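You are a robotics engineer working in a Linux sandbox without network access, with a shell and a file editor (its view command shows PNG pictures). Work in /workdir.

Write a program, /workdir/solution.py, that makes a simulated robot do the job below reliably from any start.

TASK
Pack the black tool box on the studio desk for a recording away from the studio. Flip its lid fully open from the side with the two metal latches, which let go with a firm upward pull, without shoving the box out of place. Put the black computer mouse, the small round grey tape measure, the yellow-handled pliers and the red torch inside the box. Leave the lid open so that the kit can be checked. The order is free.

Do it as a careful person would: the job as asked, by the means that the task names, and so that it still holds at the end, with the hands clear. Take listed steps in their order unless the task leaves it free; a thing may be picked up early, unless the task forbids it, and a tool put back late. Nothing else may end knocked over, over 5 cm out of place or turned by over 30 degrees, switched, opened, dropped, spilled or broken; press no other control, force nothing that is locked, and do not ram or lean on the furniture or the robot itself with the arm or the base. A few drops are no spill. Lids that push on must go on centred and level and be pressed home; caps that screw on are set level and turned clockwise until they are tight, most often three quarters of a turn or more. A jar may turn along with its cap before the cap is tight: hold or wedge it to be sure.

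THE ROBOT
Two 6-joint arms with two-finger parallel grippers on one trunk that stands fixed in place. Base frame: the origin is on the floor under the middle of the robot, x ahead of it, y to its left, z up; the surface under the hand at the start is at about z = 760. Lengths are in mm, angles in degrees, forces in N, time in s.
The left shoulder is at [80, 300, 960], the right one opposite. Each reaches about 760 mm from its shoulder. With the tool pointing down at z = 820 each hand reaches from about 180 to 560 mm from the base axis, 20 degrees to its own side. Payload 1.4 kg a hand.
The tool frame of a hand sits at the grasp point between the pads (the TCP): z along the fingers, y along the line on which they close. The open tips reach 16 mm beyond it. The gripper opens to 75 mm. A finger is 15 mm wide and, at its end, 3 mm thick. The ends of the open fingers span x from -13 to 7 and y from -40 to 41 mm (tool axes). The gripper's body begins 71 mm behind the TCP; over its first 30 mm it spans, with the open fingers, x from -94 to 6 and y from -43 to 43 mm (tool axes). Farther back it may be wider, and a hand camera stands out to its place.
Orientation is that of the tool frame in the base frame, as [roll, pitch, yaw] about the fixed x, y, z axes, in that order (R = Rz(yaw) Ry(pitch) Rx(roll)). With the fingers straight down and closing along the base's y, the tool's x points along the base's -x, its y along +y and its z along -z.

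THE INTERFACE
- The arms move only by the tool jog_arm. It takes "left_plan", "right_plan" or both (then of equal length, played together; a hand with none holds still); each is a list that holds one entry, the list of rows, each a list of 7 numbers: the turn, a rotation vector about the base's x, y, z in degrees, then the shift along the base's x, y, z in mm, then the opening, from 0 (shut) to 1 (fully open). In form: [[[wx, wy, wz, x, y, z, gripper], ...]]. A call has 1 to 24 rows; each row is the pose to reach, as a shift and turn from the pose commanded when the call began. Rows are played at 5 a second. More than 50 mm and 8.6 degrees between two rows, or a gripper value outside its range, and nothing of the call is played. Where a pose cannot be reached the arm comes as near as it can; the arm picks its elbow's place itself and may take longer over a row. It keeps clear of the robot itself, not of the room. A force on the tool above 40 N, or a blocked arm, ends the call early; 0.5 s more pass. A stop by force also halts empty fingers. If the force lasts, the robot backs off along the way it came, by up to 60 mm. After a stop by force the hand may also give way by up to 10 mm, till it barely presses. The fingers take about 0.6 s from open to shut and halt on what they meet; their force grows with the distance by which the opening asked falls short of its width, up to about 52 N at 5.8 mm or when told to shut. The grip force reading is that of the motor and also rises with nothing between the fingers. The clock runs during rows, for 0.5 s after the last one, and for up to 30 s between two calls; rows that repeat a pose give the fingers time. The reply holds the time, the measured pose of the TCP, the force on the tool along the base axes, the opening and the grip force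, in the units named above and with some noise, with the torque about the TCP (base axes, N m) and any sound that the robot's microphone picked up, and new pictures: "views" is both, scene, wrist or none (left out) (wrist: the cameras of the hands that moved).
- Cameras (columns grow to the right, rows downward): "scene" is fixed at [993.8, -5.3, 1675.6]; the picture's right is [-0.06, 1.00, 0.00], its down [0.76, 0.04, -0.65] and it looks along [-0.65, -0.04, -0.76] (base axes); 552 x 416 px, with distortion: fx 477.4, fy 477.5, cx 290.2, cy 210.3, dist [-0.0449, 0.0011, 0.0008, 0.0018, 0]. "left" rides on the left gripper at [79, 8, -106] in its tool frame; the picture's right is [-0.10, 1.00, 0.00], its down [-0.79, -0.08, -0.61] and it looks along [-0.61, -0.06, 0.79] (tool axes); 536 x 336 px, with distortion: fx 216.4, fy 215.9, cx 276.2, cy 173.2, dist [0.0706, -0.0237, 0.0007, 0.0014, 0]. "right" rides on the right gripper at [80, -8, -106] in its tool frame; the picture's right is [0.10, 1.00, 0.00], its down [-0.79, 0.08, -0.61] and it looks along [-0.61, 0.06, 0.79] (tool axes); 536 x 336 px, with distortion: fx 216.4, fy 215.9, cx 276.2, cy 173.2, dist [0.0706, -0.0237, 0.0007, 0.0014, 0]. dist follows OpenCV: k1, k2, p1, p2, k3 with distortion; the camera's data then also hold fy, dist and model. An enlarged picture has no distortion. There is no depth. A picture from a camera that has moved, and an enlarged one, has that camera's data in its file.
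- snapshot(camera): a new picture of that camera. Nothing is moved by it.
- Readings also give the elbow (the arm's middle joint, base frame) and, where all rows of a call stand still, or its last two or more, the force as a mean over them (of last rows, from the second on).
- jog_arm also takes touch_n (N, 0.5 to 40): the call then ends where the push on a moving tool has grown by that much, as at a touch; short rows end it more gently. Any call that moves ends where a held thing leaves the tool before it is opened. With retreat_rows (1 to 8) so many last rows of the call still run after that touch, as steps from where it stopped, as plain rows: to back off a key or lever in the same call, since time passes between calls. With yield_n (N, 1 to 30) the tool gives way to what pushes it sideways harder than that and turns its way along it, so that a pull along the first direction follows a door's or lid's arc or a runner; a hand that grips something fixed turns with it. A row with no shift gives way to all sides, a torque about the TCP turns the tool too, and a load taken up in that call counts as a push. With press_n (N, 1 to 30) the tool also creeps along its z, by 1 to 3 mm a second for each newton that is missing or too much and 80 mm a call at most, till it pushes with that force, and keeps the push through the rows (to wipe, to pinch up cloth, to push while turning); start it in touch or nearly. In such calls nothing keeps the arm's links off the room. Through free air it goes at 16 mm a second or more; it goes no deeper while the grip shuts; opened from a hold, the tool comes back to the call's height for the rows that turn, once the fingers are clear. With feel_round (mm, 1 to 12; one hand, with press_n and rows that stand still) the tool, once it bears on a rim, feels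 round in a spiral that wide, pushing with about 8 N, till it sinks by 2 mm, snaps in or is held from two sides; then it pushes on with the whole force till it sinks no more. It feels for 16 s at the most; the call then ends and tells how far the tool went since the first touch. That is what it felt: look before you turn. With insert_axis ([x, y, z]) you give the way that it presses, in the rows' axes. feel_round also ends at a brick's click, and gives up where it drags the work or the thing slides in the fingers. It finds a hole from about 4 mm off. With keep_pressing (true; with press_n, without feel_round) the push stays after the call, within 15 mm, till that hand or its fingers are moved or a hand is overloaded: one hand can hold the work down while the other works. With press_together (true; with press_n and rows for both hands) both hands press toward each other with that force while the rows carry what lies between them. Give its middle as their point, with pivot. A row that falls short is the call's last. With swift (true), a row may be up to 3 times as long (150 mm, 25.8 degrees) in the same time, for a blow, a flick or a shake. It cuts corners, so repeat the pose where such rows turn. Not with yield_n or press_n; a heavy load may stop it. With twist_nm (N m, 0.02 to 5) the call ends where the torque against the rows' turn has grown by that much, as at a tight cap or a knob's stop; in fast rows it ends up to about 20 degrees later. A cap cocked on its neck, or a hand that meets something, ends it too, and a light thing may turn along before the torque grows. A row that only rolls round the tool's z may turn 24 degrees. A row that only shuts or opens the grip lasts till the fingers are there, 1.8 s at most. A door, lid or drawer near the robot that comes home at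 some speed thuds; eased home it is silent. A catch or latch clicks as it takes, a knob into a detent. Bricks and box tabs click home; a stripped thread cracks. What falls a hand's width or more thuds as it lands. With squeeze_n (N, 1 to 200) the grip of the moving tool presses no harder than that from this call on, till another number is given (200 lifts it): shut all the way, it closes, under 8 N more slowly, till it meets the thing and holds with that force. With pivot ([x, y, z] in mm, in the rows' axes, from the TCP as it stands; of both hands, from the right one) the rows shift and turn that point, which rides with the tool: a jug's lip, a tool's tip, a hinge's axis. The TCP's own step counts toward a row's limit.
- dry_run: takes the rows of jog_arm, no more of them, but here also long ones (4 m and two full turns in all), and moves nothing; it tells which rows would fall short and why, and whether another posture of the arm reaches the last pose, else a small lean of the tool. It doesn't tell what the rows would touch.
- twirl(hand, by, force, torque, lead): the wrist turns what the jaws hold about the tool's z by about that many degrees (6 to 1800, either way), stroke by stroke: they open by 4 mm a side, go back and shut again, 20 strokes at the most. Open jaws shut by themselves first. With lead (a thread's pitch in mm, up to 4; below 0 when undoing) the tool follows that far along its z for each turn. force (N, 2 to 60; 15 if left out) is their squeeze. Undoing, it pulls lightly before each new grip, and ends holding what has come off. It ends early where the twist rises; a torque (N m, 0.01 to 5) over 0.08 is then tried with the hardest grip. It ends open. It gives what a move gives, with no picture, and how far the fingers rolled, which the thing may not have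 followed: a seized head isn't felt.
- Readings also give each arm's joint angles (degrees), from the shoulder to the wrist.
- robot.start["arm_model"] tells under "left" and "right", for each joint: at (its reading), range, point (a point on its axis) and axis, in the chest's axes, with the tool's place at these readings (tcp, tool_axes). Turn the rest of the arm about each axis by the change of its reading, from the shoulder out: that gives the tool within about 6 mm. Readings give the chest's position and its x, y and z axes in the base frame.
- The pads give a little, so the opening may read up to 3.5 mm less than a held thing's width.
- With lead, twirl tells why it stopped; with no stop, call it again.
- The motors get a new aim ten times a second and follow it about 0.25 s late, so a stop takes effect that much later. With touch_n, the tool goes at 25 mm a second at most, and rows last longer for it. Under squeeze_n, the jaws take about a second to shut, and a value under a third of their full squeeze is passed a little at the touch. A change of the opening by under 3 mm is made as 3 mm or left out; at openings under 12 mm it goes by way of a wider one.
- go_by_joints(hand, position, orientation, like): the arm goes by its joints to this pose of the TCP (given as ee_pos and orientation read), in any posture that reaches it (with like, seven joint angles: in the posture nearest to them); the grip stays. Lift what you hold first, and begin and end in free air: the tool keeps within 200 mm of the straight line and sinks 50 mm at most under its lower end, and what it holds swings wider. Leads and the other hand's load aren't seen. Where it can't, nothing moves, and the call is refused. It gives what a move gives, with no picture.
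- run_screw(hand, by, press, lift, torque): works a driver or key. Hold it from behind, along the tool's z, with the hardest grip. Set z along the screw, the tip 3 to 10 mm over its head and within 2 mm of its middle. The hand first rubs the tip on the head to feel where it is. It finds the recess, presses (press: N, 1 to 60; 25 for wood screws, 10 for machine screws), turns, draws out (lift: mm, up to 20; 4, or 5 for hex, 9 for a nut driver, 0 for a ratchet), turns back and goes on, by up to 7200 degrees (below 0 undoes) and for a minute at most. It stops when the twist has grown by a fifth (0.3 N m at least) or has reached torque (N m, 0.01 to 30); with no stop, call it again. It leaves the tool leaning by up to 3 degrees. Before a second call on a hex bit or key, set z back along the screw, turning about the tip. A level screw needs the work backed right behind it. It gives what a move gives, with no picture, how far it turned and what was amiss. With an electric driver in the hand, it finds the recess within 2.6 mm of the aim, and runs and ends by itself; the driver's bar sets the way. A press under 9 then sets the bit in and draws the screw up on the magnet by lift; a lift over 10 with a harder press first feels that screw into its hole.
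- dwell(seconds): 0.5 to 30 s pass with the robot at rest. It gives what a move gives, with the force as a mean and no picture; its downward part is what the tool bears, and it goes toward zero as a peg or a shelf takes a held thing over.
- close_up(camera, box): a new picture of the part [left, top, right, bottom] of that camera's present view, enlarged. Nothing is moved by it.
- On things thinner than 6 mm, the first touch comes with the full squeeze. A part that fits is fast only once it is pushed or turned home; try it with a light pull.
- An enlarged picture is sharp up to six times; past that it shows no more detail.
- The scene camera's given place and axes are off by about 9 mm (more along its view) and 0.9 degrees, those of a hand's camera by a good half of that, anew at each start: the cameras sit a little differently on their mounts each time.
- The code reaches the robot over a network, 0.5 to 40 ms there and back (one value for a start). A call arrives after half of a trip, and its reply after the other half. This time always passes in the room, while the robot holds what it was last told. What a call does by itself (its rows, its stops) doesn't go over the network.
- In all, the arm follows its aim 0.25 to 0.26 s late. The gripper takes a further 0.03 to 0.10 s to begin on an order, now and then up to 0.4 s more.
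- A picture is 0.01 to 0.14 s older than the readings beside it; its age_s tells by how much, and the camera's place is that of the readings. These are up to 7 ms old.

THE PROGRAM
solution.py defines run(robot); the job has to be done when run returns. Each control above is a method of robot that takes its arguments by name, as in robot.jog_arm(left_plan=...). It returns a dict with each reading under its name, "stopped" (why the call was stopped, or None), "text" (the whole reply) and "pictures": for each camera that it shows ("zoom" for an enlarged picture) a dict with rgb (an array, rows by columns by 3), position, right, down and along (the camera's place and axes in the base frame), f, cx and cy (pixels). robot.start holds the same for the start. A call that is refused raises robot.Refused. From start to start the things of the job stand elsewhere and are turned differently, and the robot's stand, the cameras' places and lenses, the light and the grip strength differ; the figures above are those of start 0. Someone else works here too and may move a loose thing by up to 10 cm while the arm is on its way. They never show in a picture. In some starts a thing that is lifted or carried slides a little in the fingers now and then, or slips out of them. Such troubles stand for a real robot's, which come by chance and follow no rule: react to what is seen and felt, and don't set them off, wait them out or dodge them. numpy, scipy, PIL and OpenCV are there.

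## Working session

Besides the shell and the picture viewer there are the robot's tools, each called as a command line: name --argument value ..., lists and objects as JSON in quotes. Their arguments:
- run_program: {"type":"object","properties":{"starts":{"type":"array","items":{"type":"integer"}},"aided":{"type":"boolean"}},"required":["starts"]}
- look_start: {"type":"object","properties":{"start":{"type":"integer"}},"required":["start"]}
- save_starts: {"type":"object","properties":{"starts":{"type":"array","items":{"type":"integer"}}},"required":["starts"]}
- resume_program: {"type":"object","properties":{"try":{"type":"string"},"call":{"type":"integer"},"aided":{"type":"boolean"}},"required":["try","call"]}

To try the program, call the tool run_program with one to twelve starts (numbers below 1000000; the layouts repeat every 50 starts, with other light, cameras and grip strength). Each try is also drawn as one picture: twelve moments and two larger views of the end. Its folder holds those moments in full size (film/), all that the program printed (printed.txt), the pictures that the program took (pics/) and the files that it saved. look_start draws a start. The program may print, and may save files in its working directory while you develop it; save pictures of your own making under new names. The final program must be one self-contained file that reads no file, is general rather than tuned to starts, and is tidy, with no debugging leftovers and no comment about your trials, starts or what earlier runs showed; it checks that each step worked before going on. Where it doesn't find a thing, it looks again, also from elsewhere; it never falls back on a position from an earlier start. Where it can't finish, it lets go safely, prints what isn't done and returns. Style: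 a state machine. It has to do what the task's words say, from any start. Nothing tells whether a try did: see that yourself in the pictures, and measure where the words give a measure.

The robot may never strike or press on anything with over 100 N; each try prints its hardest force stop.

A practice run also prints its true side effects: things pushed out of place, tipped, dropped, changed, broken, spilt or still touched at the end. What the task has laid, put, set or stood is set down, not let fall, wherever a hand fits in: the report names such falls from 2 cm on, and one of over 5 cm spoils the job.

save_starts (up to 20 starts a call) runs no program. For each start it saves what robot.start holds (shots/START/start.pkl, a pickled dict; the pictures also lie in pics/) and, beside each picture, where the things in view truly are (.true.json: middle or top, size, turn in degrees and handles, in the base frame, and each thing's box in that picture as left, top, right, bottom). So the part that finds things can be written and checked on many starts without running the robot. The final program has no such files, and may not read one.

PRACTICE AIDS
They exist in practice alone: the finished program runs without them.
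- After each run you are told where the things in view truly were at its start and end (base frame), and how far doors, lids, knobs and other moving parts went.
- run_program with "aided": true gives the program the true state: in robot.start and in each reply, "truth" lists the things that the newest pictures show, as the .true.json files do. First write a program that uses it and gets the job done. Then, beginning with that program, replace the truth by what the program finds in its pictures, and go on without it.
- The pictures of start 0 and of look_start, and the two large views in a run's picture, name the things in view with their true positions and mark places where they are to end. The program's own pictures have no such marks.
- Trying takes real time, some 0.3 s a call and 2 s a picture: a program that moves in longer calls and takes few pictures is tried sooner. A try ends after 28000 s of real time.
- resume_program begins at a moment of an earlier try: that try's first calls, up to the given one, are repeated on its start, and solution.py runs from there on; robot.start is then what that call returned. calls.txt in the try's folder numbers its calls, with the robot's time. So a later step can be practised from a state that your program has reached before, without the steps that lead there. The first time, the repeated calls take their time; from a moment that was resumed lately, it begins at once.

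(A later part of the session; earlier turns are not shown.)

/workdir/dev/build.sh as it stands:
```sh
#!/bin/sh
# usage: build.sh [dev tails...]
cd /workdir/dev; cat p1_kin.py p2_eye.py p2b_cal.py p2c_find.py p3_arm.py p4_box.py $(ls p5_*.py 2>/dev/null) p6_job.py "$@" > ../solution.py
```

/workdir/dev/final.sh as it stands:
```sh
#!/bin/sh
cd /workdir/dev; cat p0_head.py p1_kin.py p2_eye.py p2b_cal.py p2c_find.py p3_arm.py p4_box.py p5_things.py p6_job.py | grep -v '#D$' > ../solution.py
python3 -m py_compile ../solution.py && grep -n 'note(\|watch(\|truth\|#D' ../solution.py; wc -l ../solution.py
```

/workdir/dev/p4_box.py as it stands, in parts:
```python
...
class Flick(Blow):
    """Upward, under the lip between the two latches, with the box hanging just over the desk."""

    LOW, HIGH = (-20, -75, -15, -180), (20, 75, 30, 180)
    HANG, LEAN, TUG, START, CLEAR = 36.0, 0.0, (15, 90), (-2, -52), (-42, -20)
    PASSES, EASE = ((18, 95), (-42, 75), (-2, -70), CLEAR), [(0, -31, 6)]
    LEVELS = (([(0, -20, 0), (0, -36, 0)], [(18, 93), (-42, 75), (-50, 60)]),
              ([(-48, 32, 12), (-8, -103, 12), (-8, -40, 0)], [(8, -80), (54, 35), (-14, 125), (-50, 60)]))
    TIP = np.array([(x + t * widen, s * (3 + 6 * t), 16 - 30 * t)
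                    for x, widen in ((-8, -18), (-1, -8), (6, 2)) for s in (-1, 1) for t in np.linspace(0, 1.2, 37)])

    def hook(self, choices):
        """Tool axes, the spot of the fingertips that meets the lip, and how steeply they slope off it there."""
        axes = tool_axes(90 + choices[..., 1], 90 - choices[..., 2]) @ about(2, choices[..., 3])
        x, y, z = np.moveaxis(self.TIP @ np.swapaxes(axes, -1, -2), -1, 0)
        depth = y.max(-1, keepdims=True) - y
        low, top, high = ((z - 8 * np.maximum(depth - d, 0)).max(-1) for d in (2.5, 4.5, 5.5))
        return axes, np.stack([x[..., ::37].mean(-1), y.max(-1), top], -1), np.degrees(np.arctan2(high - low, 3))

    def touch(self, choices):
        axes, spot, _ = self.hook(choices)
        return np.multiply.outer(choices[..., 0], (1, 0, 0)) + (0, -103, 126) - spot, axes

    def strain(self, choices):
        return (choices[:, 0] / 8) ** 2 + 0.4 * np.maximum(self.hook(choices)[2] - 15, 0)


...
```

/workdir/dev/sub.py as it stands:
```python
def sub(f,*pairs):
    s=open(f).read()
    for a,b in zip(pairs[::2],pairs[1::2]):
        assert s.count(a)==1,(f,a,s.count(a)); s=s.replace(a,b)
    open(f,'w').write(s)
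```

```bash
cd /workdir/dev; sed -n 1,330p p6_job.py
```

```text
# ----------------------------------------------------------------- the job

SURVEY = np.array([[-25, 30, 70, 75, 40, 75], [-40, 10, 95, 65, 35, 110], [-35, -5, 110, 80, 35, 100],
                   [50, 20, 70, 80, -5, 60], [30, 30, 35, 80, 30, 100], [40, -40, 115, 65, 10, 40],
                   [-20, -40, 95, 75, 20, -75], [45, 5, 105, 45, -35, -95], [55, 10, 95, 60, -40, -110],
                   [30, 30, 65, 75, -30, -65]], float)
PARK = np.array([-30, -10, 90, 75, 0, 0], float)
FIXED = [DESK_TOP, CHEST, MAST]
UNSEEN = Solid([700, 0, DESK], [520, 900, 215])
CAMERA = np.array([80.0, 0.0, -106.0])
BOX_WEIGHT, LID_WEIGHT, MOST_FALL = 17.0, 6.0, 48.0
LID_TRIES, THING_TRIES, PATIENCE = 10, 7, 30
FAINT, HOPELESS = 0.2, -70.0


def own(side, q):
    """A posture of the right arm, mirrored for the left one."""
    return q * np.array([-SIDES[side], 1, 1, 1, -SIDES[side], -SIDES[side]])


class Job:
    """The state machine: each state is a method that returns the name of the next one."""

    def __init__(self, robot):
        self.robot = robot
        self.arms = {side: Arm(robot, side) for side in SIDES}
        self.arms["right"].other, self.arms["left"].other = self.arms.values()
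        self.things = [Thing(forms) for forms in FORMS]
        self.views, self.bystanders, self.brink, self.box, self.home, self.reach = [], [], None, None, None, None
        self.thing, self.move = None, None
        self.latched, self.tries, self.failures, self.returns = True, 0, 0, 0

    # -- helpers

    def room(self, but=None):
        """What stands still, without the box."""
        return FIXED + self.bystanders + [solid for thing in self.things if thing is not but and not thing.held
                                          for solid in thing.solids()]

    def around(self, arm):
        """Everything that an arm keeps clear of on its way."""
        return self.room() + self.box.solids() + arm.other.solids(margin=15)

    def on_desk(self, places):
        return self.brink.distance(frames(places)[0]) > 0

    def go(self, arm, q, margin=35.0):
        if not arm.travel(q, self.around(arm), margin):
            raise Failed("the %s arm met something on its way" % arm.side)

    def park(self, arm):
        self.go(arm, own(arm.side, PARK))

    # -- looking round

    def survey(self):
        """Take pictures all round, calibrate the arms by them, and find the box, the things and what stands near."""
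        high, first = FIXED + [UNSEEN], not self.views
        for arm in self.arms.values() if first else ():
            self.views.append(View(arm.side, self.robot.start))
            tcp = arm.pose[0]
            arm.straight(np.append(tcp[:2], max(tcp[2], DESK + 235)), step=30)
            arm.travel(own(arm.side, PARK), high)
        for arm in self.arms.values():
            for q in SURVEY if first else SURVEY[RANDOM.permutation(len(SURVEY))[:5]] + RANDOM.uniform(-9, 9, (5, 6)) * (1, 0, 0, 0, 1, 1):
                arm.travel(own(arm.side, q), high + arm.other.solids(), 20)
                self.views.append(arm.look())
            arm.travel(own(arm.side, PARK), high + arm.other.solids(), 20)
        matches = calibrate(self.views, {side: arm.calibration for side, arm in self.arms.items()})
        for arm in self.arms.values():
            arm.goal = arm.q
        place, score = BOX_LOOK.locate(self.views, (330, -250), (760, 350), tries=3)[0]
        note("matches", matches, "box", place, round(score, 2))  #D
        if matches < 150 or score < 0.45:
            raise Failed("the box is not clearly seen")
        both = place + np.array([[0, 0, 0], [0, 0, 180]])
        self.box = Box(both[agreement(LATCH_EDGES, "grey", 0.6, self.views, *frames(both)).argmax()])
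        self.home, self.brink = self.box.place.copy(), desk_brink(self.views)
        note("brink", self.brink.centre[0] + 500, rotvec(self.brink.axes)[2])  #D
        for thing in self.things:
            thing.place, score = thing.kind.look.locate(self.views, *REGION, self.box.solids(), allowed=self.on_desk)[0]
            thing.seen = score > thing.kind.sure + 0.12
            note(thing.kind.name, thing.place, round(score, 2), offset(self, thing))  #D
        for look, count, height, radius in ((BOTTLE_LOOK, 1, 215, 36), (CUP_LOOK, 2, 95, 45)):
            for place, score in look.locate(self.views, (300, -650), (740, 600), self.box.solids() + self.bystanders, tries=16)[:count]:
                if score > 0.33:
                    self.bystanders.append(Solid([*place[:2], DESK], (0, 0, height - 0.6 * radius), radius=radius))
                    note("bystander", height, place[:2], round(score, 2), level=2)  #D
        return "choose"

    def look_at(self, arms, points, distance, screens, earlier):
        """A picture of some points, by the arm that sees them best and from another side than `earlier` views."""
        def score(q):
            tcp, axes, _ = forward(arm.side, q)
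            eye = tcp + apply(axes, CAMERA)
            x, y, z = np.moveaxis(unit(points - eye[:, None]) @ axes, -1, 0)
            down, across, ray = abs(np.degrees(np.arctan2(-x, z)) - 17), abs(np.degrees(np.arcsin(y))), unit(middle - eye)
            value = -(2 * np.maximum(down - 11, 0) + 2 * np.maximum(across - 33, 0) + 0.3 * (down + across)).mean(1)
            value -= 0.1 * abs(np.linalg.norm(middle - eye, axis=1) - distance) + 60 * np.maximum(ray[:, 2] + 0.75, 0)
            value -= 0.04 * np.linalg.norm((q - arm.goal) * Q_WEIGHT, axis=1) + 60 * sum(s.hides(eye, middle) for s in screens)
            value -= sum(60 * np.maximum(0.5 - np.linalg.norm(ray - unit(middle - view.position), axis=1), 0) for view in earlier)
            return value + 2 * room_and_gap(arm.side, q, arm.balls, solids, 40)

        plans, middle = [], points.mean(0)
        for arm in arms:
            arm.opening, solids = OPEN, self.around(arm)
            plans.append((*search(score, Q_LOW + 12, Q_HIGH - 12, 4000, 7), arm))
        q, _, arm = max(plans, key=lambda plan: plan[1])
        self.go(arm, q)
        return arm.look()

    def find_box(self):
        """Look at the box and correct its place and its lid's angle."""
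        box, views = self.box, []
        corners = grid((-190, 190), (-95, 95), [125])
        points = np.vstack([pose_of(frame, corners)[0] for frame in (box.frame, box.frame, box.lid_frame(box.angle))])
        screens = [box.block(box.lid_frame(box.angle), (0, 0, 150), (260, 140, 30))] if box.is_open else []
        for reach, least in ((45, 0.3), (120, 0.28), (120, 0.24)):
            for arm in self.arms.values():
                views.append(self.look_at([arm], points, 450, screens, views))
            fits = [box.fit(views, reach, (0, 4)), (None, 0) if self.latched else box.fit(views, reach, (80, 108))]
            (_, rival), (state, score) = sorted(fits, key=lambda fit: fit[1])
            note("box fit", state[:3] - box.place, state[3], score, rival)  #D
            if score > max(least, rival + 0.06) and np.linalg.norm(state[:2] - box.place[:2]) < 0.8 * reach:
                unmoved = box.is_open and np.linalg.norm(state[:2] - box.place[:2]) < 15
                box.place, box.angle = (state[:3] + box.place) / 2 if unmoved else state[:3], state[3]
                self.home = self.home if self.tries else box.place.copy()
                return
        raise Failed("the box is not where it was")

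    def spot(self, thing, centre, reach, in_box):
        """Look at an area from two sides, then more closely at its likeliest spot; True if the thing is there."""
        def allowed(places):
            return (self.box.contains(places) == in_box) & self.on_desk(places)

        level, aim, views = DESK + in_box * Box.FLOOR, centre, []
        screens = self.box.solids() + self.bystanders
        for _ in range(4):
            points = np.append(aim, level + 20) + grid((-1, 1), (-1, 1), [0]) * (reach / 2 if len(views) < 2 else 30)
            views.append(self.look_at(self.arms.values(), points, 280, self.box.solids(), views))
            if len(views) > 1:
                found = [(place, score - thing.doubt(place), kind) for kind in thing.forms
                         for place, score in kind.look.locate(views, centre - reach, centre + reach, screens, level, 20, allowed)]
                place, score, kind = max(found, key=lambda find: find[1] - find[2].sure)
                note("  spot", len(views), in_box, kind.name, place - thing.place, score, truth(self, thing, place))  #D
                if score > kind.sure + 0.08 * (len(views) == 2):
                    thing.kind, thing.place, thing.packed, thing.seen = kind, place, in_box, True
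                    return True
                if score < FAINT:
                    break
                aim = place[:2]
        return False

    def find(self):
        """Look for a thing round its last place, then in the box and all over the desk."""
        thing = self.thing
        areas = [(thing.place[:2], 150, False)]
        if self.box.is_open:
            areas.insert(1 - self.box.contains(thing.place), (self.box.place[:2], 200, True))
        wide = grid((310, 580), (-400, -60, 280))
        areas += [(centre, 180, False) for centre in sorted(wide, key=lambda centre: np.linalg.norm(centre - thing.place[:2]))]
        if not any(self.spot(thing, *area) for area in areas):
            thing.tries += 3
            print("The %s is not to be seen." % thing.kind.name)
        return "choose"

    # -- the lid

    def come_to_bar(self, lift):
        arm = self.arms[lift.side]
        arm.opening = 50.0
        self.go(arm, lift.posture(0, 30))
        arm.settle()
        return arm

    def take_bar(self, arm, lift, press=2):
        """Grip the carry bar deep between the pads, and note how the hand then lies in the box's frame."""
        arm.weight, arm.opening, arm.squeeze = 0.0, 50.0, 200
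        arm.straight(*lift.poses(1), step=6)
        for arm.weight, arm.opening, arm.squeeze, rows in ((-2, 28.0, 200, 3), (-press, 0.0, 2, 5), (-press, 0.0, 200, 3)):
            arm.play([arm.goal] * rows)
        self.check_bar(arm)
        origin, axes = self.box.frame
        self.box.place[:2] += (arm.miss @ axes[:, 1]) * axes[:2, 1]
        lift.held = (arm.pose[0] - self.box.frame[0]) @ axes, axes.T @ arm.pose[1]
        note("bar", arm.side, arm.width, "miss", arm.miss @ self.box.frame[1], level=2)  #D

    def check_bar(self, arm):
        if not 14 < arm.width < 30:
            raise Failed("the carry bar is not in the hand")

    def leave_bar(self, arm, lift, angle):
        arm.grip(50)
        arm.weight, arm.trim = 0.0, np.zeros(6)
        arm.straight(*lift.poses(angle, 30))

    def move_bar(self, arm, lift, height):
        """Bring the bar over the box's own place, with the box hanging by `height` or sliding on the desk.

        False if it comes up too easily for the whole box to hang from it.
        """
        tcp, axes = pose_of(Box(self.home).frame, *lift.held)
        arm.weight, arm.trim = BOX_WEIGHT * (height > 0), np.zeros(6)
        aim = inverse(arm.side, tcp + (height or 2) * UP, axes, nearest=True)
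        arm.follow(joint_line(arm.q, aim), 8)
        for _ in range(8):
            miss = arm.miss * (1, 1, height > 0)
            note("  move_bar", height, arm.miss @ self.box.frame[1], arm.width, level=3)  #D
            self.check_bar(arm)
            if miss[2] > 12:
                return False
            if np.linalg.norm(miss) < (4 if height else 7):
                break
            arm.trim = np.clip(arm.trim + swung(arm.side, aim, -0.7 * miss) - aim, -8, 8)
            arm.play([aim] * 2)
        self.box.place = self.home + np.append((arm.pose[0] - tcp)[:2], rotvec(arm.pose[1] @ axes.T)[2])
        return True

    def lower_bar(self, arm, lift):
        """Let the bar down in a grip that it can turn in, never drawing the lid shut, and tell from the hand where the box stands."""
        self.check_bar(arm)
        arm.weight, arm.trim, arm.squeeze = LID_WEIGHT, np.zeros(6), 10 if lift.angle_at(arm.pose[0]) > 8 else 18
        arm.play([arm.q] * 2)
        back = self.box.frame[1][:, 1]
        self.box.place[:2] += max((arm.pose[0] - lift.holding(lift.angle_at(arm.pose[0]))[0]) @ back, 0) * back[:2]
        arm.weight = 0.0
        arm.follow(joint_line(arm.q, inverse(arm.side, *lift.holding(0), nearest=True)), 8)
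        arm.play([arm.goal] * 3)
        self.check_bar(arm)
        self.box.place[:2] += arm.miss[:2]

    def set_back(self, arm, lift):
        """Where the box has shifted, draw it back to its own place by the bar; by a free lid only from far off."""
        if np.linalg.norm((self.box.place - self.home) * (1, 1, 2)) > (12 if self.latched else 28):
            arm.squeeze = 200 if self.latched else 18
            arm.play([arm.q] * 2)
            self.move_bar(arm, lift, 0)
            arm.trim = np.zeros(6)
            arm.play([arm.q] * 2)

    def lid_comes(self, arm, lift):
        """In a light grip, lead the lid along its arc with a pull too weak for the whole box; True if it follows."""
        arm.squeeze, arm.trim, angles = 18, np.zeros(6), [0.0]
        for arm.weight in (7, 8.5, 9.5, 9.5):
            lead = angles[-1] + 4.5
            arm.play([lift.rolled(*lift.holding(lead), 0, -1.5 * lead)] * 5)
            self.check_bar(arm)
            angles.append(lift.angle_at(arm.pose[0]))
            note("  pull", arm.weight, "angle", round(angles[-1], 1), arm.width, level=2)  #D
            if angles[-1] > min(angles[1] + 5.5, 14):
                return True
        return False

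    def plan_unlatch(self):
        plans, plane = [], self.box.frame[1][:, 1:]
        for (side, arm), style in itertools.product(self.arms.items(), (Flick, Knock)):
            lift = max((Lift(self.box, side, angle, self.room(), style.LEAN, BOX_WEIGHT * (style.HANG > 0)) for angle in (18, 8)),
                       key=lambda lift: min(lift.value, 5) + 0.4 * lift.angle)
            if lift.value > -15:
                holder = [solid for tug in ((0, 0), style.TUG) for solid in arm.solids(swung(side, lift.posture(0), plane @ tug), 12)]
                plans.append((lift, style(self.box, arm.other.side, self.room() + holder)))
        if not plans:
            raise Failed("the carry bar is out of reach")
        return max(plans, key=lambda plan: min(plan[0].value, 0) + plan[0].value + plan[1].value)

    def jolt(self, arm, lift, blow, level):
        """Both hands' brisk rows; they end with the box on the desk and the striking hand clear."""
        def tugged(back, up, roll):
            return arm.order(swung(arm.side, lift.rolled(tcp, axes, roll, 0), self.box.frame[1] @ (0, back, up)))

        helper, (tugs, strokes) = arm.other, blow.LEVELS[level]
        if blow.HANG and not self.move_bar(arm, lift, blow.HANG):
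            return
        height = blow.HANG and arm.pose[0][2] - DESK - lift.held[0][2]
        helper.follow(joint_line(helper.goal, blow.posture(blow.START, height=height)), 10)
        helper.settle()
        watch(self, "ready", height, arm.miss @ self.box.frame[1], helper.miss @ self.box.frame[1], level=2)  #D
        self.check_bar(arm)
        tcp, axes, _ = forward(arm.side, arm.goal)
        rows = [tugged(*tug) for tug in tugs]
        arm.weight, arm.trim = LID_WEIGHT, np.zeros(6)
        rows += [tugged(*tug) for tug in blow.EASE]
        jog({arm: rows, helper: [helper.order(blow.posture(shift, height=height)) for shift in strokes]}, swift=True)
        watch(self, "blow", level, "width", arm.width)  #D
        helper.follow(joint_line(helper.goal, blow.posture(blow.CLEAR)), 20)

    def unlatch(self):
        """One hand pulls the carry bar up firmly. Where that only lifts the box, the other one jolts it as well."""
        lift, blow = self.plan_unlatch()
        note("lift", lift.side, lift.angle, lift.choice, round(lift.value), type(blow).__name__, blow.choice, round(blow.value))  #D
        helper = self.arms[blow.side]
        self.park(helper.other)
        helper.opening = 0.0
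        self.go(helper, blow.posture(blow.CLEAR), 25)
        arm = self.come_to_bar(lift)
        while True:
            self.take_bar(arm, lift)
            self.latched = not self.lid_comes(arm, lift)
            self.lower_bar(arm, lift)
            watch(self, "tested", self.latched, self.box.place - self.home, level=2)  #D
            self.set_back(arm, lift)
            if not self.latched or self.tries > LID_TRIES:
                break
            self.take_bar(arm, lift, 7)
            if self.tries:
                self.jolt(arm, lift, blow, int(self.tries % 3 != 1))
            else:
                self.move_bar(arm, lift, 10)
                watch(self, "pulled", arm.miss @ self.box.frame[1], level=2)  #D
            self.tries += 1
            self.lower_bar(arm, lift)
            if arm.adrift:
                raise Failed("the hands were stopped short")
        self.leave_bar(arm, lift, 0)
        watch(self, "set back", self.box.place - self.home, "latched", self.latched)  #D
        self.find_box()
        return "choose"

    def plan_lid(self):
        room = self.room()
        plans = [(Lift(self.box, side, 103, room + arm.other.solids(own(arm.other.side, PARK))), None) for side, arm in self.arms.items()]
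        for angle in (20, 14, 9):
            if max(lift.value for lift, _ in plans) > 6:
                break
            for side, arm in self.arms.items():
                lift = Lift(self.box, side, angle, room)
                if lift.value > -10:
                    holder = arm.solids(lift.posture(0)) + arm.solids(lift.posture(angle))
```

```bash
cd /workdir/dev; sed -n 331,600p p6_job.py; cat tail_log.py
```

```text
                    push = Push(self.box, arm.other.side, angle, room, holder)
                    lift.value = min(lift.value, push.value + 6)
                    plans.append((lift, push))
        return max(plans, key=lambda plan: plan[0].value)

    def swing_lid(self, arm, lift, start, end):
        angles = np.linspace(start, end, int((end - start) / 3.5) + 2)[1:]
        jog({arm: [arm.order(lift.posture(angle), self.box.lid_load(angle)) for angle in angles]})

    def open_lid(self):
        """Raise the lid by its bar; where that hand cannot take it all the way, the other one pushes it over."""
        lift, push = self.plan_lid()
        note("lift", lift.side, lift.angle, lift.choice, round(lift.value), push and (push.choice, round(push.value)))  #D
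        helper = self.arms[lift.side].other
        self.park(helper)
        if push:
            self.park(helper.other)
            helper.opening = 0.0
            self.go(helper, push.posture(push.first, 70))
            helper.settle()
        arm = self.come_to_bar(lift)
        self.take_bar(arm, lift)
        self.latched = not self.lid_comes(arm, lift)
        if self.latched:
            self.lower_bar(arm, lift)
            raise Failed("the lid does not come up")
        self.swing_lid(arm, lift, min(lift.angle, 9), lift.angle)
        self.check_bar(arm)
        watch(self, "lifted", arm.width, arm.miss @ self.box.frame[1])  #D
        if push:
            helper.straight(*push.poses(push.first), step=10)
            helper.weight = LID_WEIGHT / 3
            helper.play(push.posture(np.linspace(push.first, push.wedge, 4)))
            watch(self, "under", helper.miss @ self.box.frame[1])  #D
        self.leave_bar(arm, lift, lift.angle)
        self.box.angle = lift.angle if push else Box.WIDE_OPEN
        self.park(arm)
        watch(self, "left")  #D
        if push:
            helper.play(push.posture(np.arange(push.wedge, push.LAST, 2.5)))
            watch(self, "pushed", helper.miss @ self.box.frame[1])  #D
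            helper.weight = 0.0
            helper.straight(helper.pose[0] - 25 * self.box.frame[1][:, 1])
            helper.opening = OPEN
            self.box.angle = Box.WIDE_OPEN
            self.park(helper)
        self.find_box()
        watch(self, "end")  #D
        if not self.box.is_open:
            raise Failed("the lid did not stay open")
        return "choose"

    # -- the things

    def plan_move(self, thing):
        """The next move for a thing: into the box, or first to a spot from which that goes better.

        Also its worth, and by how much that falls short of the worth of the thing's best way into the box.
        """
        opened, room = Box(self.box.place, Box.WIDE_OPEN), self.room(thing)
        self.reach = self.reach or {side: Reach(opened, side, FIXED + self.bystanders) for side in SIDES}
        packed = [solid for other in self.things if other.packed and other is not thing for solid in other.solids()]

        def packings(anywhere):
            return [Packing(thing, side, room, opened, self.reach[side], packed, anywhere) for side in SIDES]

        plans = [(packing.value, packing) for packing in packings(False)]
        best = direct = max(value for value, _ in plans)
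        for packing, side in itertools.product(packings(True) if direct < 8 else (), SIDES):
            best = max(best, packing.value)
            if packing.value > direct + 8:
                staging = Staging(thing, side, room + opened.solids(), self.brink, packing)
                plans.append((packing.value + min(staging.value - 10, 0) - 8, staging))
                if not self.box.is_open and staging.value < 10:
                    staging = Staging(thing, side, room + self.box.solids(), self.brink, packing, early=True)
                    plans.append((packing.value + min(staging.value - 10, 0) - 11, staging))
        value, move = max(plans, key=lambda plan: plan[0])
        return move, value, best - value

    def choose(self):
        """Pick the next step. A thing that is better taken while the lid is shut is moved aside first."""
        left = [thing for thing in self.things if not thing.packed and thing.tries < THING_TRIES]
        if not self.box.is_open:
            left = [thing for thing in left if not thing.waits]
            if not left:
                return "finish" if self.latched and self.tries > LID_TRIES else "unlatch" if self.latched else "open_lid"
        if not left:
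            return "finish"
        thing = self.thing = min(left, key=lambda thing: thing.tries)
        if not thing.seen:
            return "find"
        self.move, value, loss = self.plan_move(thing)
        note(thing.kind.name, type(self.move).__name__, self.move.side, self.move.choice, value, "loss", loss, "fall", self.move.choice is not None and self.move.target(self.move.choice)[2], level=2 - self.box.is_open - self.move.early)  #D
        if not self.box.is_open and not self.move.early:
            thing.waits = True
        elif value > -8 or value > HOPELESS and loss < 16 + 12 * thing.tries:
            return "pick"
        else:
            thing.tries, thing.seen = thing.tries + 1, self.move.choice is not None
        return "choose"

    def lies_there(self, arm, thing, trust):
        """Look at a thing from right above it; True, with its place corrected, if it still lies there."""
        look, views = thing.kind.look, [arm.look()]
        place, score = look.adjust(views, thing.place)
        other, rival = look.locate(views, place[:2] - 110, place[:2] + 110, self.box.solids(), DESK, 12, self.on_desk)[0]
        note("  hover", place - thing.place, score, "rival", other - place, rival, truth(self, thing, place))  #D
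        doubt = 0.02 * thing.tries
        if score + doubt < thing.kind.sure - 0.1 or score + doubt < rival - 0.08 and np.linalg.norm(other[:2] - place[:2]) > 8:
            return False
        thing.place = thing.place + trust * (place - thing.place)
        return True

    def pick(self):
        """Come down over the thing in two steps, each time making sure that it still lies there, and take it."""
        move, thing = self.move, self.thing
        kind, arm, hover = move.kind, self.arms[move.side], move.choice[4]
        self.park(arm.other)
        arm.opening = OPEN
        self.go(arm, inverse(arm.side, *backed(*move.hold(), hover), nearest=True))
        arm.settle(3)
        thing.seen, thing.tries = False, thing.tries + 1
        there = self.lies_there(arm, thing, 1.0)
        if there:
            arm.straight(*backed(*move.hold(), move.CLOSE), step=15)
            arm.settle()
            there = self.lies_there(arm, thing, 0.5)
        if not there:
            thing.missed.append(thing.place)
            arm.straight(*backed(*move.hold(), hover), step=15)
            return "find"
        arm.grip(kind.opening)
        done = arm.straight(*move.hold(), step=8)
        arm.weight = -kind.press
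        done = done and arm.play([arm.goal] * 2)
        note("  down", arm.miss @ arm.pose[1], "dz", arm.miss[2], arm.goal[2])  #D
        if not done or np.linalg.norm(arm.miss) > 12:
            raise Failed("the fingers met something over the " + kind.name)
        arm.opening, arm.squeeze = 0.0, kind.squeeze
        arm.play([arm.goal] * 7)
        note("  grip", arm.width, arm.miss @ arm.pose[1])  #D
        if not kind.fits(arm.width):
            thing.missed.append(thing.place)
            raise Failed("the %s is not in the hand" % kind.name)
        arm.weight, arm.load = kind.weight, np.c_[move.load(move.choice), kind.balls[:, 3]]
        thing.held, self.returns = True, 0
        if not self.carry(arm, backed(*move.hold(), hover), 10, 15, 12):
            raise Failed("the %s does not come up" % kind.name)
        note("  up", arm.width, truth(self, thing), level=2)  #D
        return "put"

    def carry(self, arm, pose, step, slack=12.0, tolerance=2.5):
        """A straight move with the thing in the hand; False if something holds it up by more than `slack`."""
        done = arm.straight(*pose, step=step)
        if done and arm.miss[2] < 7:
            arm.settle(tolerance)
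        if not self.thing.kind.fits(arm.width):
            raise Failed("the %s has slipped" % self.thing.kind.name)
        note("  carry", arm.miss, level=2 - (arm.miss[2] > slack))  #D
        return done and arm.miss[2] < slack and np.linalg.norm(arm.miss) < slack + 15

    def let_go(self, arm):
        """Open the fingers a little, and note where that leaves the thing."""
        thing = self.thing
        origin, axes = pose_of(arm.pose, *relative(self.move.grip(self.move.choice)))
        thing.place, thing.held = np.append(origin[:2], np.degrees(np.arctan2(axes[1, 0], axes[0, 0]))), False
        arm.weight, arm.load, arm.opening = 0.0, np.zeros((0, 4)), min(arm.width + 13, OPEN)
        arm.play([arm.goal] * 4)

    def set_down(self, arm, way, slack=45.0):
        """Carry the thing to the last pose of a way, go down it to within `slack` of the first, let go and come back."""
        self.go(arm, inverse(arm.side, *way[-1], nearest=True))
        note("  over", arm.width, truth(self, self.thing))  #D
        if all(self.carry(arm, pose, 12) for pose in way[:1:-1]) and self.carry(arm, way[1], 12, max(slack - 15, 12)):
            if self.carry(arm, backed(*way[0], 0, -3), 6, slack, np.inf):
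                note("  set", arm.width, arm.miss, truth(self, self.thing))  #D
                self.let_go(arm)
            arm.straight(*way[1], step=8)
        arm.straight(*way[-1], step=15)
        note("  left", truth(self, self.thing, self.thing.place))  #D
        if self.thing.held:
            raise Failed("the %s met something" % self.thing.kind.name)

    def put(self):
        """Set the thing down in the box, or on its spot on the desk."""
        move, thing = self.move, self.thing
        tcp, axes, fall = move.target(move.choice)
        slack = np.clip(MOST_FALL + 5 * thing.tries - fall, 10, 45)
        self.set_down(self.arms[move.side], [backed(tcp, axes, *step) for step in move.WAY_OUT], slack)
        thing.tries, thing.packed, thing.waits = thing.tries - 1, isinstance(move, Packing), True
        return "check"

    def check(self):
        """See that the thing lies where it was put. What was let go deep in the box is there unless it shows outside."""
        thing = self.thing
        if not self.spot(thing, thing.place[:2], 70, thing.packed) and thing.packed:
            self.spot(thing, self.box.place[:2], 200, True) or self.spot(thing, self.box.place[:2], 330, False)
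        return "choose"

    # -- failures and the end

    def lower(self, arm):
        """With no way left to a better spot, lower what the hand holds till it stands, and let go."""
        for _ in range(30):
            if not arm.straight(forward(arm.side, arm.goal)[0] - 15 * UP) or arm.miss[2] > 12:
                break
        self.let_go(arm)

    def empty(self, arm):
        """Take a held thing back to where it lay, and draw the fingers off whatever they touch."""
        if len(arm.load):
            arm.play([arm.goal] * 3)
            if not self.thing.kind.fits(arm.width):
                note("  slipped at", arm.pose[0], arm.width, truth(self, self.thing, self.thing.place))  #D
                self.let_go(arm)
            elif self.returns == 3:
                self.lower(arm)
            else:
                self.returns += 1
                self.set_down(arm, [backed(*self.move.hold(), back) for back in (0, 22, self.move.choice[4])])
        if arm.opening < OPEN:
            arm.weight, arm.trim, arm.opening = 0.0, np.zeros(6), min(arm.width + 13, OPEN)
            arm.play([arm.q] * 3)
            arm.straight(*backed(*arm.pose, 35))
            arm.opening = OPEN

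    def recover(self):
        """After a failed step: empty the hands, and see how the box stands."""
        for arm in self.arms.values():
            self.empty(arm)
        if self.failures > PATIENCE:
            return "finish"
        if not self.box:
            return "survey"
        self.find_box()
        return "choose"

    def finish(self):
        """Take a last look at the lid, and get the hands clear."""
        if self.box and self.failures <= PATIENCE:
            was_open = self.box.is_open
            self.find_box()
            if was_open and not self.box.is_open:
                raise Failed("the lid has fallen")
        for arm in self.arms.values() if self.box else ():
            self.park(arm)
        return "done"

    def report(self):
        undone = ["the %s is not in the box" % thing.kind.name for thing in self.things if not thing.packed]
        undone += [] if self.box and self.box.is_open else ["the lid is not open"]
        print("Not done: %s." % "; ".join(undone) if undone else "The kit is in the box and the lid is open.")


def run(robot):
    job, state = Job(robot), "survey"
    job, state = resumed(job, state)  #D
    while state != "done" and job.failures < PATIENCE + 4:
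        checkpoint(job, state)  #D
        try:
            state = getattr(job, state)()
        except (Failed, robot.Refused) as problem:
            print("%s: %s" % (state, problem))
            job.failures, state = job.failures + 1, "recover"
            if job.failures > DEV_PATIENCE: break  #D
    checkpoint(job, state)  #D
    job.report()


# ---- dev only
import pickle, time, traceback, io, base64, zlib
np.set_printoptions(precision=1, suppress=True, linewidth=220)
VERBOSE = globals().get('VERBOSE', 1); DEV_PATIENCE = globals().get("DEV_PATIENCE", 4)
class Logged:
    def __init__(s, r): s.r = r; s.start = r.start; s.Refused = r.Refused; s.log = []; s.T = {t['name']: t for t in r.start.get('truth', [])}; s.n = 0; s.watch = False; s.marks = []; s.ck = []; s.aided = 'truth' in r.start; s.T0 = dict(s.T)
    def __getattr__(s, name):
        def f(**kw):
            if s.watch and name == 'jog_arm': kw = dict(kw, views='scene')
            r = getattr(s.r, name)(**kw); s.n += 1
            s.log.append((name, kw, {k: ({c: p for c, p in v.items() if c != 'scene'} if k == 'pictures' else v) for k, v in dict(r).items()}))
            s.T.update({t['name']: t for t in r.get('truth', [])})
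            if r.get('stopped'): print('  call', s.n, 'STOP', r['stopped'].split(' (the readings')[0].split('; the comm')[0][11:])
            for l in r.get('text', '').split('\n'):
                if 'sound' in l or 'hear' in l or 'leant' in l: print('  call', s.n, l)
                if 'out of reach' in l: print('  call', s.n, l[:5], 'SHORT', l[l.index('(row'):][:90])
            return r
        return f
    def save(s): pickle.dump((dict(s.start), s.log), open('log.pkl', 'wb')); pickle.dump(s.ck, open('ckpt.pkl', 'wb'))
def note(*a, level=1):
    if level <= VERBOSE: print(*[round(float(x), 2) if isinstance(x, (float, np.floating)) or isinstance(x, np.ndarray) and x.ndim == 0 else x for x in a])
def watch(job, *a, level=1):
    R = job.robot
    if level > VERBOSE: return
    if not R.aided: return note(R.n, *a)
    R.snapshot(camera='scene'); L, T, T0 = R.T['tool box lid'], R.T['tool box'], R.T0['tool box']
    note(R.n, *a, '| lid', L['now'], 'z', int(L['pivot'][2]) - 884, int(L['handles'][0][2]) - 890, 'box', ((np.array(T['centre']) - T0['centre']) @ job.box.frame[1])[:2], T['yaw'] - T0['yaw'])
TRUE = {'mouse': ('computer mouse', 90), 'tape measure': ('tape measure', 0), 'torch': ('torch', 0), 'pliers': ('pliers', 0)}
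def truth(job, thing, place=None):
    R = job.robot
    if not R.aided: return ''
    name, turn = TRUE[thing.kind.name]; R.T.pop(name, None)
    for cam in ('scene', job.move.side if job.move else 'right'):
        if name not in R.T: R.snapshot(camera=cam)
    if name not in R.T: return 'unseen'
    T = R.T[name]; p = np.array([*T['centre'][:2], T['yaw'] + turn])
    return 'true z %s tilt %s %s' % (np.array(T['foot_top_z']) - 760, T['tilt'], '' if place is None else wrap(p - place))
def offset(job, thing):
    name, turn = TRUE[thing.kind.name]; T = job.robot.T.get(name)
    return wrap(np.array([*T['centre'][:2], T['yaw'] + turn]) - thing.place) if T else ''
def _named(name): return globals()[name]
class _P(pickle.Pickler):
    def persistent_id(s, o):
        if isinstance(o, Logged): return 'robot'
        if isinstance(o, Kind): return 'kind:' + o.name + '#%d' % [f.index(o) for f in FORMS if o in f][0]
        if isinstance(o, View): return 'view'
        if o is DESK_TOP: return 'class:DESK_TOP'
        if isinstance(o, dict) and 'left_ee_pos' in o: return 'reply'
        if isinstance(o, type) and globals().get(o.__name__) is o and o.__module__ == Job.__module__: return 'class:' + o.__name__
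def checkpoint(job, state):
    if job.robot.log and job.robot.log[-1][0] != 'jog_arm': job.robot.dwell(seconds=0.5)
    f = io.BytesIO(); _P(f, 2).dump((job, state, job.robot.T0)); job.robot.ck.append((job.robot.n, state, f.getvalue(), (job.robot.log[-1][2] if job.robot.log else job.robot.start)['t'])); job.robot.save()
    if state == globals().get('END'): raise SystemExit
    note('==', job.robot.n, state, 't', round(job.arms['left'].reply.get('t', 0)), level=2 if state in ('choose', 'put', 'check', 'pick') else 1)
def resumed(job, state):
    R = job.robot
    if 'STATES' not in globals() or R.start['t'] == 0: return job, state
    _, STATE, CALL = min(STATES, key=lambda s: abs(np.array(s[0]) - [R.start['t'], *R.start['left_ee_pos'], *R.start['right_ee_pos']]).sum())
    R.base = CALL
    class U(pickle.Unpickler):
        def persistent_load(s, p): return R if p == 'robot' else R.start if p == 'reply' else None if p == 'view' else globals()[p[6:]] if p.startswith('class:') else kind_of(p)
    old, state, R.T0 = U(io.BytesIO(zlib.decompress(base64.b85decode(STATE)))).load(); R.n = CALL; R.T = {**R.T0, **R.T}
    for side, arm in old.arms.items(): arm.__dict__ = {**job.arms[side].__dict__, **arm.__dict__}
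    for a in old.things: a.__dict__ = {**job.things[0].__dict__, 'seen': True, **a.__dict__, 'forms': [t for t in job.things if t.kind.name == a.kind.name][0].forms}
    old.things.sort(key=lambda t: [k.name for k in KINDS].index(t.kind.name))
    for k, v in globals().get('FIX', {}).get(CALL, {}).items(): [t for t in old.things if t.kind.name == k][0].place = np.array(v, float)
    old.__dict__ = {**job.__dict__, **old.__dict__}; old.views = []
    old.__dict__.update(globals().get('SET', {}))
    if old.brink is None: old.brink = Solid((globals().get('BRINK', 225) - 500, 0, DESK), (500, 2000, 500))
    if old.home is None: old.home = old.box.place.copy()
    return old, globals().get('BEGIN', 'choose' if state == 'done' else state)
def kind_of(p): return [f for f in FORMS if f[0].name == p[5:].split('#')[0]][0][int((p + '#0').split('#')[1])]
_run = run
def run(robot):
    robot = Logged(robot)
    try: _run(robot)
    except SystemExit: pass
    except Exception: traceback.print_exc()
    finally: robot.save()
```

```bash
cd /workdir/dev; cat t99.py; cat state.py | cut -c1-200; cat dry.py; cat x_dry.py; ls ../runs | tail -12
```

```text
from t86 import *
def optimise(G,h,s,sh,ss,iters=14,n=100,seed=0):
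    rng=np.random.default_rng(seed); mu=np.r_[np.ravel(h),np.ravel(s)].astype(float); sd=np.r_[np.broadcast_to(sh,np.shape(h)).ravel(),np.broadcast_to(ss,np.shape(s)).ravel()].astype(float); nh=np.size(h); best=(-9,mu); sd[nh:nh+2]=0
    for it in range(iters):
        X=mu+sd*rng.normal(size=(n,len(mu))); X[0]=mu; X[1]=best[1]; X[:,-2]=np.minimum(X[:,-2],-12); X[:,0:nh:3]=np.clip(X[:,0:nh:3],-22,10); X[:,nh::2]=np.minimum(X[:,nh::2],30)
        v=np.mean([cost2(g,X[:,:nh].reshape(n,-1,3),X[:,nh:].reshape(n,-1,2)) for g in G],0); o=np.argsort(-v)[:n//8]
        if v[o[0]]>best[0]: best=(v[o[0]],X[o[0]])
        w=np.linspace(1,.3,len(o)); w/=w.sum(); new=w@X[o]; sd=.65*sd+.35*np.sqrt(w@(X[o]-mu)**2); mu=new
    x=np.round(best[1]); return best[0],x[:nh].reshape(-1,3),x[nh:].reshape(-1,2)
G=[Rig(mkjob(n)) for n in (16,2,9,35)]
for name,h,s in (('L0',[(0,-20,0),(0,-36,0)],[(-2,-52),(18,93),(-42,75)]),('L1',[(-48,32,12),(-8,-103,12),(-8,-40,0)],[(-2,-52),(8,-80),(54,35),(-14,125)]),('L1 no roll',[(-48,32,0),(-8,-103,0),(-8,-40,0)],[(-2,-52),(8,-80),(54,35),(-14,125)])):
    print(name,[np.round(evalA(g,np.array([h],float),np.array([s],float))['m50'][0],2).tolist() for g in G],flush=True)
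for h,s in [([(-20,35,0),(-5,-100,0),(-5,-35,0)],[(-2,-52),(4,-77),(30,45),(-18,120)])]:
    t=time.time(); v,h,s=optimise(G,h,s,(10,16,0),(8,12),iters=16,n=70); print(round(v,2),h.tolist(),s.tolist(),round(time.time()-t))
    for g in G:
        for R in both(g,h[None],s[None]): print('   ',rep(R,0),flush=True)

STATES=[([85.2, 289.0, 431.9, 1085.3, 291.7, -433.6, 1085.5], 'c$}q~33wDm+Q$cifC<W>pa`ttP~xHy+yw!ZX&@3L8c3rstAsd5lb&I&x2A`X;J_f{A`t=Q2xmY}6~YlQ;hJpK9`4QF?#<rr&E9_Bo^|zfdNzYBn><g`GhOw6fB(0t-l`7C-maS+4u
VERBOSE=2; DEV_PATIENCE=2; END='open_lid'
# usage: dry.py RUN CALL : play solution.py against a kinematic stand-in from that moment
import sys,runpy,pickle,os
sys.path.insert(0,'/workdir/dev')
from fake import Fake
run,call=sys.argv[1],int(sys.argv[2])
st,log=pickle.load(open('/workdir/runs/'+run+'/log.pkl','rb'))
f=Fake(int(run.split('start')[1])%50); T=f.start['truth']
f.start=dict([r for n,k,r in log[:call] if 'left_ee_pos' in r][-1],truth=T,stopped=None); f.s=dict(f.start)
g=runpy.run_path('/workdir/solution.py'); os.chdir('/tmp'); g['run'](f)

_lc=Job.lid_comes; _n=[0]
def _l(s,a,l):
    _lc(s,a,l); _n[0]+=1; return _n[0]>4
Job.lid_comes=_l
Job.find_box=lambda s: (_ for _ in ()).throw(SystemExit)
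Job.check_bar=lambda s,a: None
051_start7
052_start7
053_start7
054_start4
055_start4
056_start4
057_start4
058_start52
059_start20
060_start20
061_start16
062_start16
```

```bash
cd /workdir/dev; export OMP_NUM_THREADS=1 OPENBLAS_NUM_THREADS=1
python3 - <<'E'
from sub import sub
sub('p4_box.py','([(-48, 32, 12), (-8, -103, 12), (-8, -40, 0)], [(8, -80), (54, 35), (-14, 125), (-50, 60)]))','([(-22, 50, 0), (-6, -93, 0), (-22, -6, 0)], [(-18, -74), (26, -10), (-16, 129), (-50, 60)]))')
E
python3 mkck.py 060_start20 | head -30; cat mkck.py
```

```text
060_start20 [(0, 93, 'unlatch'), (1, 140, 'recover'), (2, 151, 'choose'), (3, 152, 'unlatch'), (4, 184, 'choose'), (5, 185, 'open_lid'), (6, 214, 'choose'), (7, 215, 'choose'), (8, 216, 'choose'), (9, 217, 'choose'), (10, 218, 'choose'), (11, 219, 'pick'), (12, 234, 'put'), (13, 255, 'check'), (14, 262, 'choose'), (15, 263, 'find'), (16, 269, 'choose'), (17, 270, 'choose'), (18, 271, 'pick'), (19, 288, 'put'), (20, 303, 'check'), (21, 314, 'choose'), (22, 315, 'choose'), (23, 316, 'find'), (24, 323, 'choose'), (25, 324, 'choose'), (26, 325, 'choose'), (27, 326, 'find'), (28, 332, 'choose'), (29, 333, 'choose'), (30, 334, 'pick'), (31, 346, 'find'), (32, 352, 'choose'), (33, 353, 'find'), (34, 360, 'choose'), (35, 361, 'choose'), (36, 362, 'pick'), (37, 377, 'put'), (38, 391, 'recover'), (39, 393, 'recover'), (40, 406, 'recover'), (41, 441, 'recover'), (42, 456, 'recover')]
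# usage: mkck.py RUN | RUN:INDEX ... -> dev/state.py ; prints the calls to resume from
import sys,pickle,zlib,base64
out=[]
for a in sys.argv[1:]:
    run,*i=a.split(':'); ck=pickle.load(open('/workdir/runs/'+run+'/ckpt.pkl','rb'))
    if not i: print(run,[(i,c[0],c[1]) for i,c in enumerate(ck)]); continue
    n,s,b,*t=ck[int(i[0])]; t=t[0] if t else pickle.load(open('/workdir/runs/'+run+'/log.pkl','rb'))[1][n-1][2]['t']
    r=pickle.load(open('/workdir/runs/'+run+'/log.pkl','rb')); r=[e[2] for e in r[1] if abs(e[2].get('t',-9)-t)<0.06 and 'left_ee_pos' in e[2]] or [r[0]]; t=[t]+list(r[-1]['left_ee_pos'])+list(r[-1]['right_ee_pos'])
    out.append((t,base64.b85encode(zlib.compress(b)).decode(),n)); print('resume',run,'call',n,s,t)
if out: open('/workdir/dev/state.py','w').write('\nSTATES=%r\n'%out)
```

```bash
cd /workdir/dev; python3 mkck.py 060_start20:6; echo "VERBOSE=1; DEV_PATIENCE=8" >> state.py; ./build.sh state.py tail_log.py; python3 -m py_compile ../solution.py
```

```text
resume 060_start20 call 214 choose [458.5, 406.3, 402.0, 1162.7, 422.9, 11.5, 1160.1]
```

resume_program --try "060_start20" --call 214 --aided true

```text
start 20: the program ran to its end; ended at 1022 s after 249 calls; force stops 1, the hardest at 40 N; side effects: none; picture: runs/063_start20/film.png
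truly, at the start (base frame, mm): tool box lid middle [599.0, 170.0, 927.0], turned to -0.0 degrees (shut 0.0, open 105.0); computer mouse middle [658.0, -110.0, 779.0], turned -123.0 degrees; tool box middle [598.0, 170.0, 821.0], turned 88.0 degrees; tape measure middle [435.0, 231.0, 793.0], turned -111.0 degrees; pliers middle [454.0, -237.0, 768.0], turned -141.0 degrees; torch middle [396.0, -13.0, 782.0], turned -87.0 degrees; tumbler middle [640.0, -360.0, 806.0], turned -90.0 degrees; mug middle [670.0, -480.0, 807.0], turned -30.0 degrees; notepad middle [530.0, 580.0, 764.0], turned -90.0 degrees; water bottle middle [740.0, 540.0, 866.0], turned -90.0 degrees; lid middle [740.0, 540.0, 970.0], turned -90.0 degrees; controller bounce key middle [820.0, -270.0, 794.0], slid to -0.0 (shut 0.0, open 3.0); controller undo key middle [820.0, -236.0, 794.0], slid to -0.0 (shut 0.0, open 3.0); controller stop key middle [820.0, -202.0, 794.0], slid to -0.0 (shut 0.0, open 3.0)
truly, at the end (base frame, mm): tool box lid middle [425.0, 181.0, 977.0], turned to 105.0 degrees (shut 0.0, open 105.0); computer mouse middle [656.0, -81.0, 779.0], turned -95.0 degrees; tool box middle [599.0, 170.0, 821.0], turned 87.0 degrees; tape measure middle [592.0, 21.0, 802.0], turned -138.0 degrees; pliers middle [621.0, 69.0, 772.0], turned -84.0 degrees; torch middle [568.0, 87.0, 786.0], turned -101.0 degrees; notepad middle [530.0, 580.0, 764.0], turned -90.0 degrees
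truly, parts that move: tool box lid turns from 0 (shut) to 105 (open) degrees: -0 at the start, -0 to 105 on the way, 105 at the end; controller bounce key slides from 0 (shut) to 3 (open) mm: -0 at the start, -0 to -0 on the way, -0 at the end; controller undo key slides from 0 (shut) to 3 (open) mm: -0 at the start, -0 to -0 on the way, -0 at the end; controller stop key slides from 0 (shut) to 3 (open) mm: -0 at the start, -0 to -0 on the way, -0 at the end; controller arm key slides from 0 (shut) to 3 (open) mm: -0 at the start, -0 to -0 on the way, -0 at the end; controller record key slides from 0 (shut) to 3 (open) mm: -0 at the start, -0 to -0 on the way, -0 at the end; controller play key slides from 0 (shut) to 3 (open) mm: -0 at the start, -0 to -0 on the way, -0 at the end; interface speaker pair key slides from 0 (shut) to 3 (open) mm: -0 at the start, -0 to -0 on the way, -0 at the end
 z [-7. 91.] tilt 113 [  47.9 -132.2  176.5]
  spot 2 True tape measure [ 31.3 101.3 177.3] 0.26 true z [-7. 91.] tilt 113 [ -51.2 -176.5  115.4]
  spot 3 True tape measure [-79.  185.4 165.4] 0.25 true z [-7. 91.] tilt 113 [ 59.1  99.4 127.2]
  spot 4 True tape measure [-78.6 182.8 341.8] 0.33 true z [-7. 91.] tilt 113 [ 58.7 102.  -49.1]
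  spot 2 False tape measure [-31.1 356.9 344.8] 0.27 true z [-7. 91.] tilt 113 [ 11.2 -72.  -52.1]
  spot 3 False tape measure [150.1 407.9 422.5] 0.29 true z [-7. 91.] tilt 113 [-169.9 -123.1 -129.9]
  spot 4 False tape measure [-151.   197.3  223.3] 0.29 true z [-7. 91.] tilt 113 [131.1  87.6  69.4]
mouse Staging right [  -0.7   29.2   20.    15.5   89.5  474.5 -148.2   13.5] -97.83 loss 76.19 fall 0.0
mouse Packing left None -inf loss inf fall False
== 372 find t 791
  spot 2 False mouse [-0.1 -0.3 -0.6] 0.56 true z [ 0. 38.] tilt 0 [ -9.3 -14.    7.4]
mouse Packing left None -inf loss inf fall False
== 380 find t 819
  spot 2 False mouse [-1.3 -0.7  2.3] 0.53 true z [ 0. 38.] tilt 0 [ -8.  -13.3   5.1]
mouse Packing right [  -0.6   28.3   20.    13.    58.6 -105.6   21.5   80.4   62.7   50.5    2.7] -60.24 loss 38.3 fall 53.19
  hover [ 2.4 -1.3 -3.2] 0.36 rival [ 102.9 -111.  -253.8] 0.44 true z [ 0. 38.] tilt 0 [-10.4 -12.1   8.3]
  hover [14.   2.5  1.7] 0.32 rival [  14.   -26.4 -248.8] 0.46 true z [ 0. 38.] tilt 0 [-24.4 -14.6   6.6]
  down [ 13.1 -12.9   2. ] dz -10.97 13.76
pick: the fingers met something over the mouse
== 399 recover t 864
box fit [ 0.7  2.8 -0.1] 105.63 0.29 0.23
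box fit [-2.  3.  0.] 105.0 0.36 0.16
== 410 find t 887
  spot 2 False mouse [-8.7 -2.8  4.6] 0.59 true z [ 0. 38.] tilt 0 [ -8.7 -10.5   2.8]
mouse Staging right [  -0.3   29.3   20.    12.3   83.1  354.2 -295.4   59.6] -35.61 loss 15.13 fall 0.0
  hover [ 1.9  5.5 -4. ] 0.41 rival [ 0.2  0.  -0.7] 0.42 true z [ 0. 38.] tilt 0 [-10.6 -15.9   6.8]
  hover [ 14.  -12.7  -0. ] 0.28 rival [ 16.1  14.  -29. ] 0.45 true z [ 0. 38.] tilt 0 [-24.6  -3.3   6.9]
  down [-2.1  4.2 -3.7] dz 5.43 13.76
  call 434 STOP row 2 (right hand): the held thing left the tool
  grip 0.0 [0. 0. 0.]
pick: the mouse is not in the hand
== 434 recover t 938
  adrift left [ 0.9 -0.7 -0.5]
  adrift right [ 0.5 -0.5 -7.7]
box fit [ 4.8 -3.6 -1.1] 105.99 0.29 0.16
box fit [-1.8 -2.2 -0.5] 104.84 0.39 0.2
== 449 finish t 966
box fit [ 8.2 -1.9 -0.9] 107.32 0.3 0.14
box fit [-6.8 -0.6 -0.2] 103.51 0.34 0.22
== 463 done t 1022
Not done: the mouse is not in the box.
```

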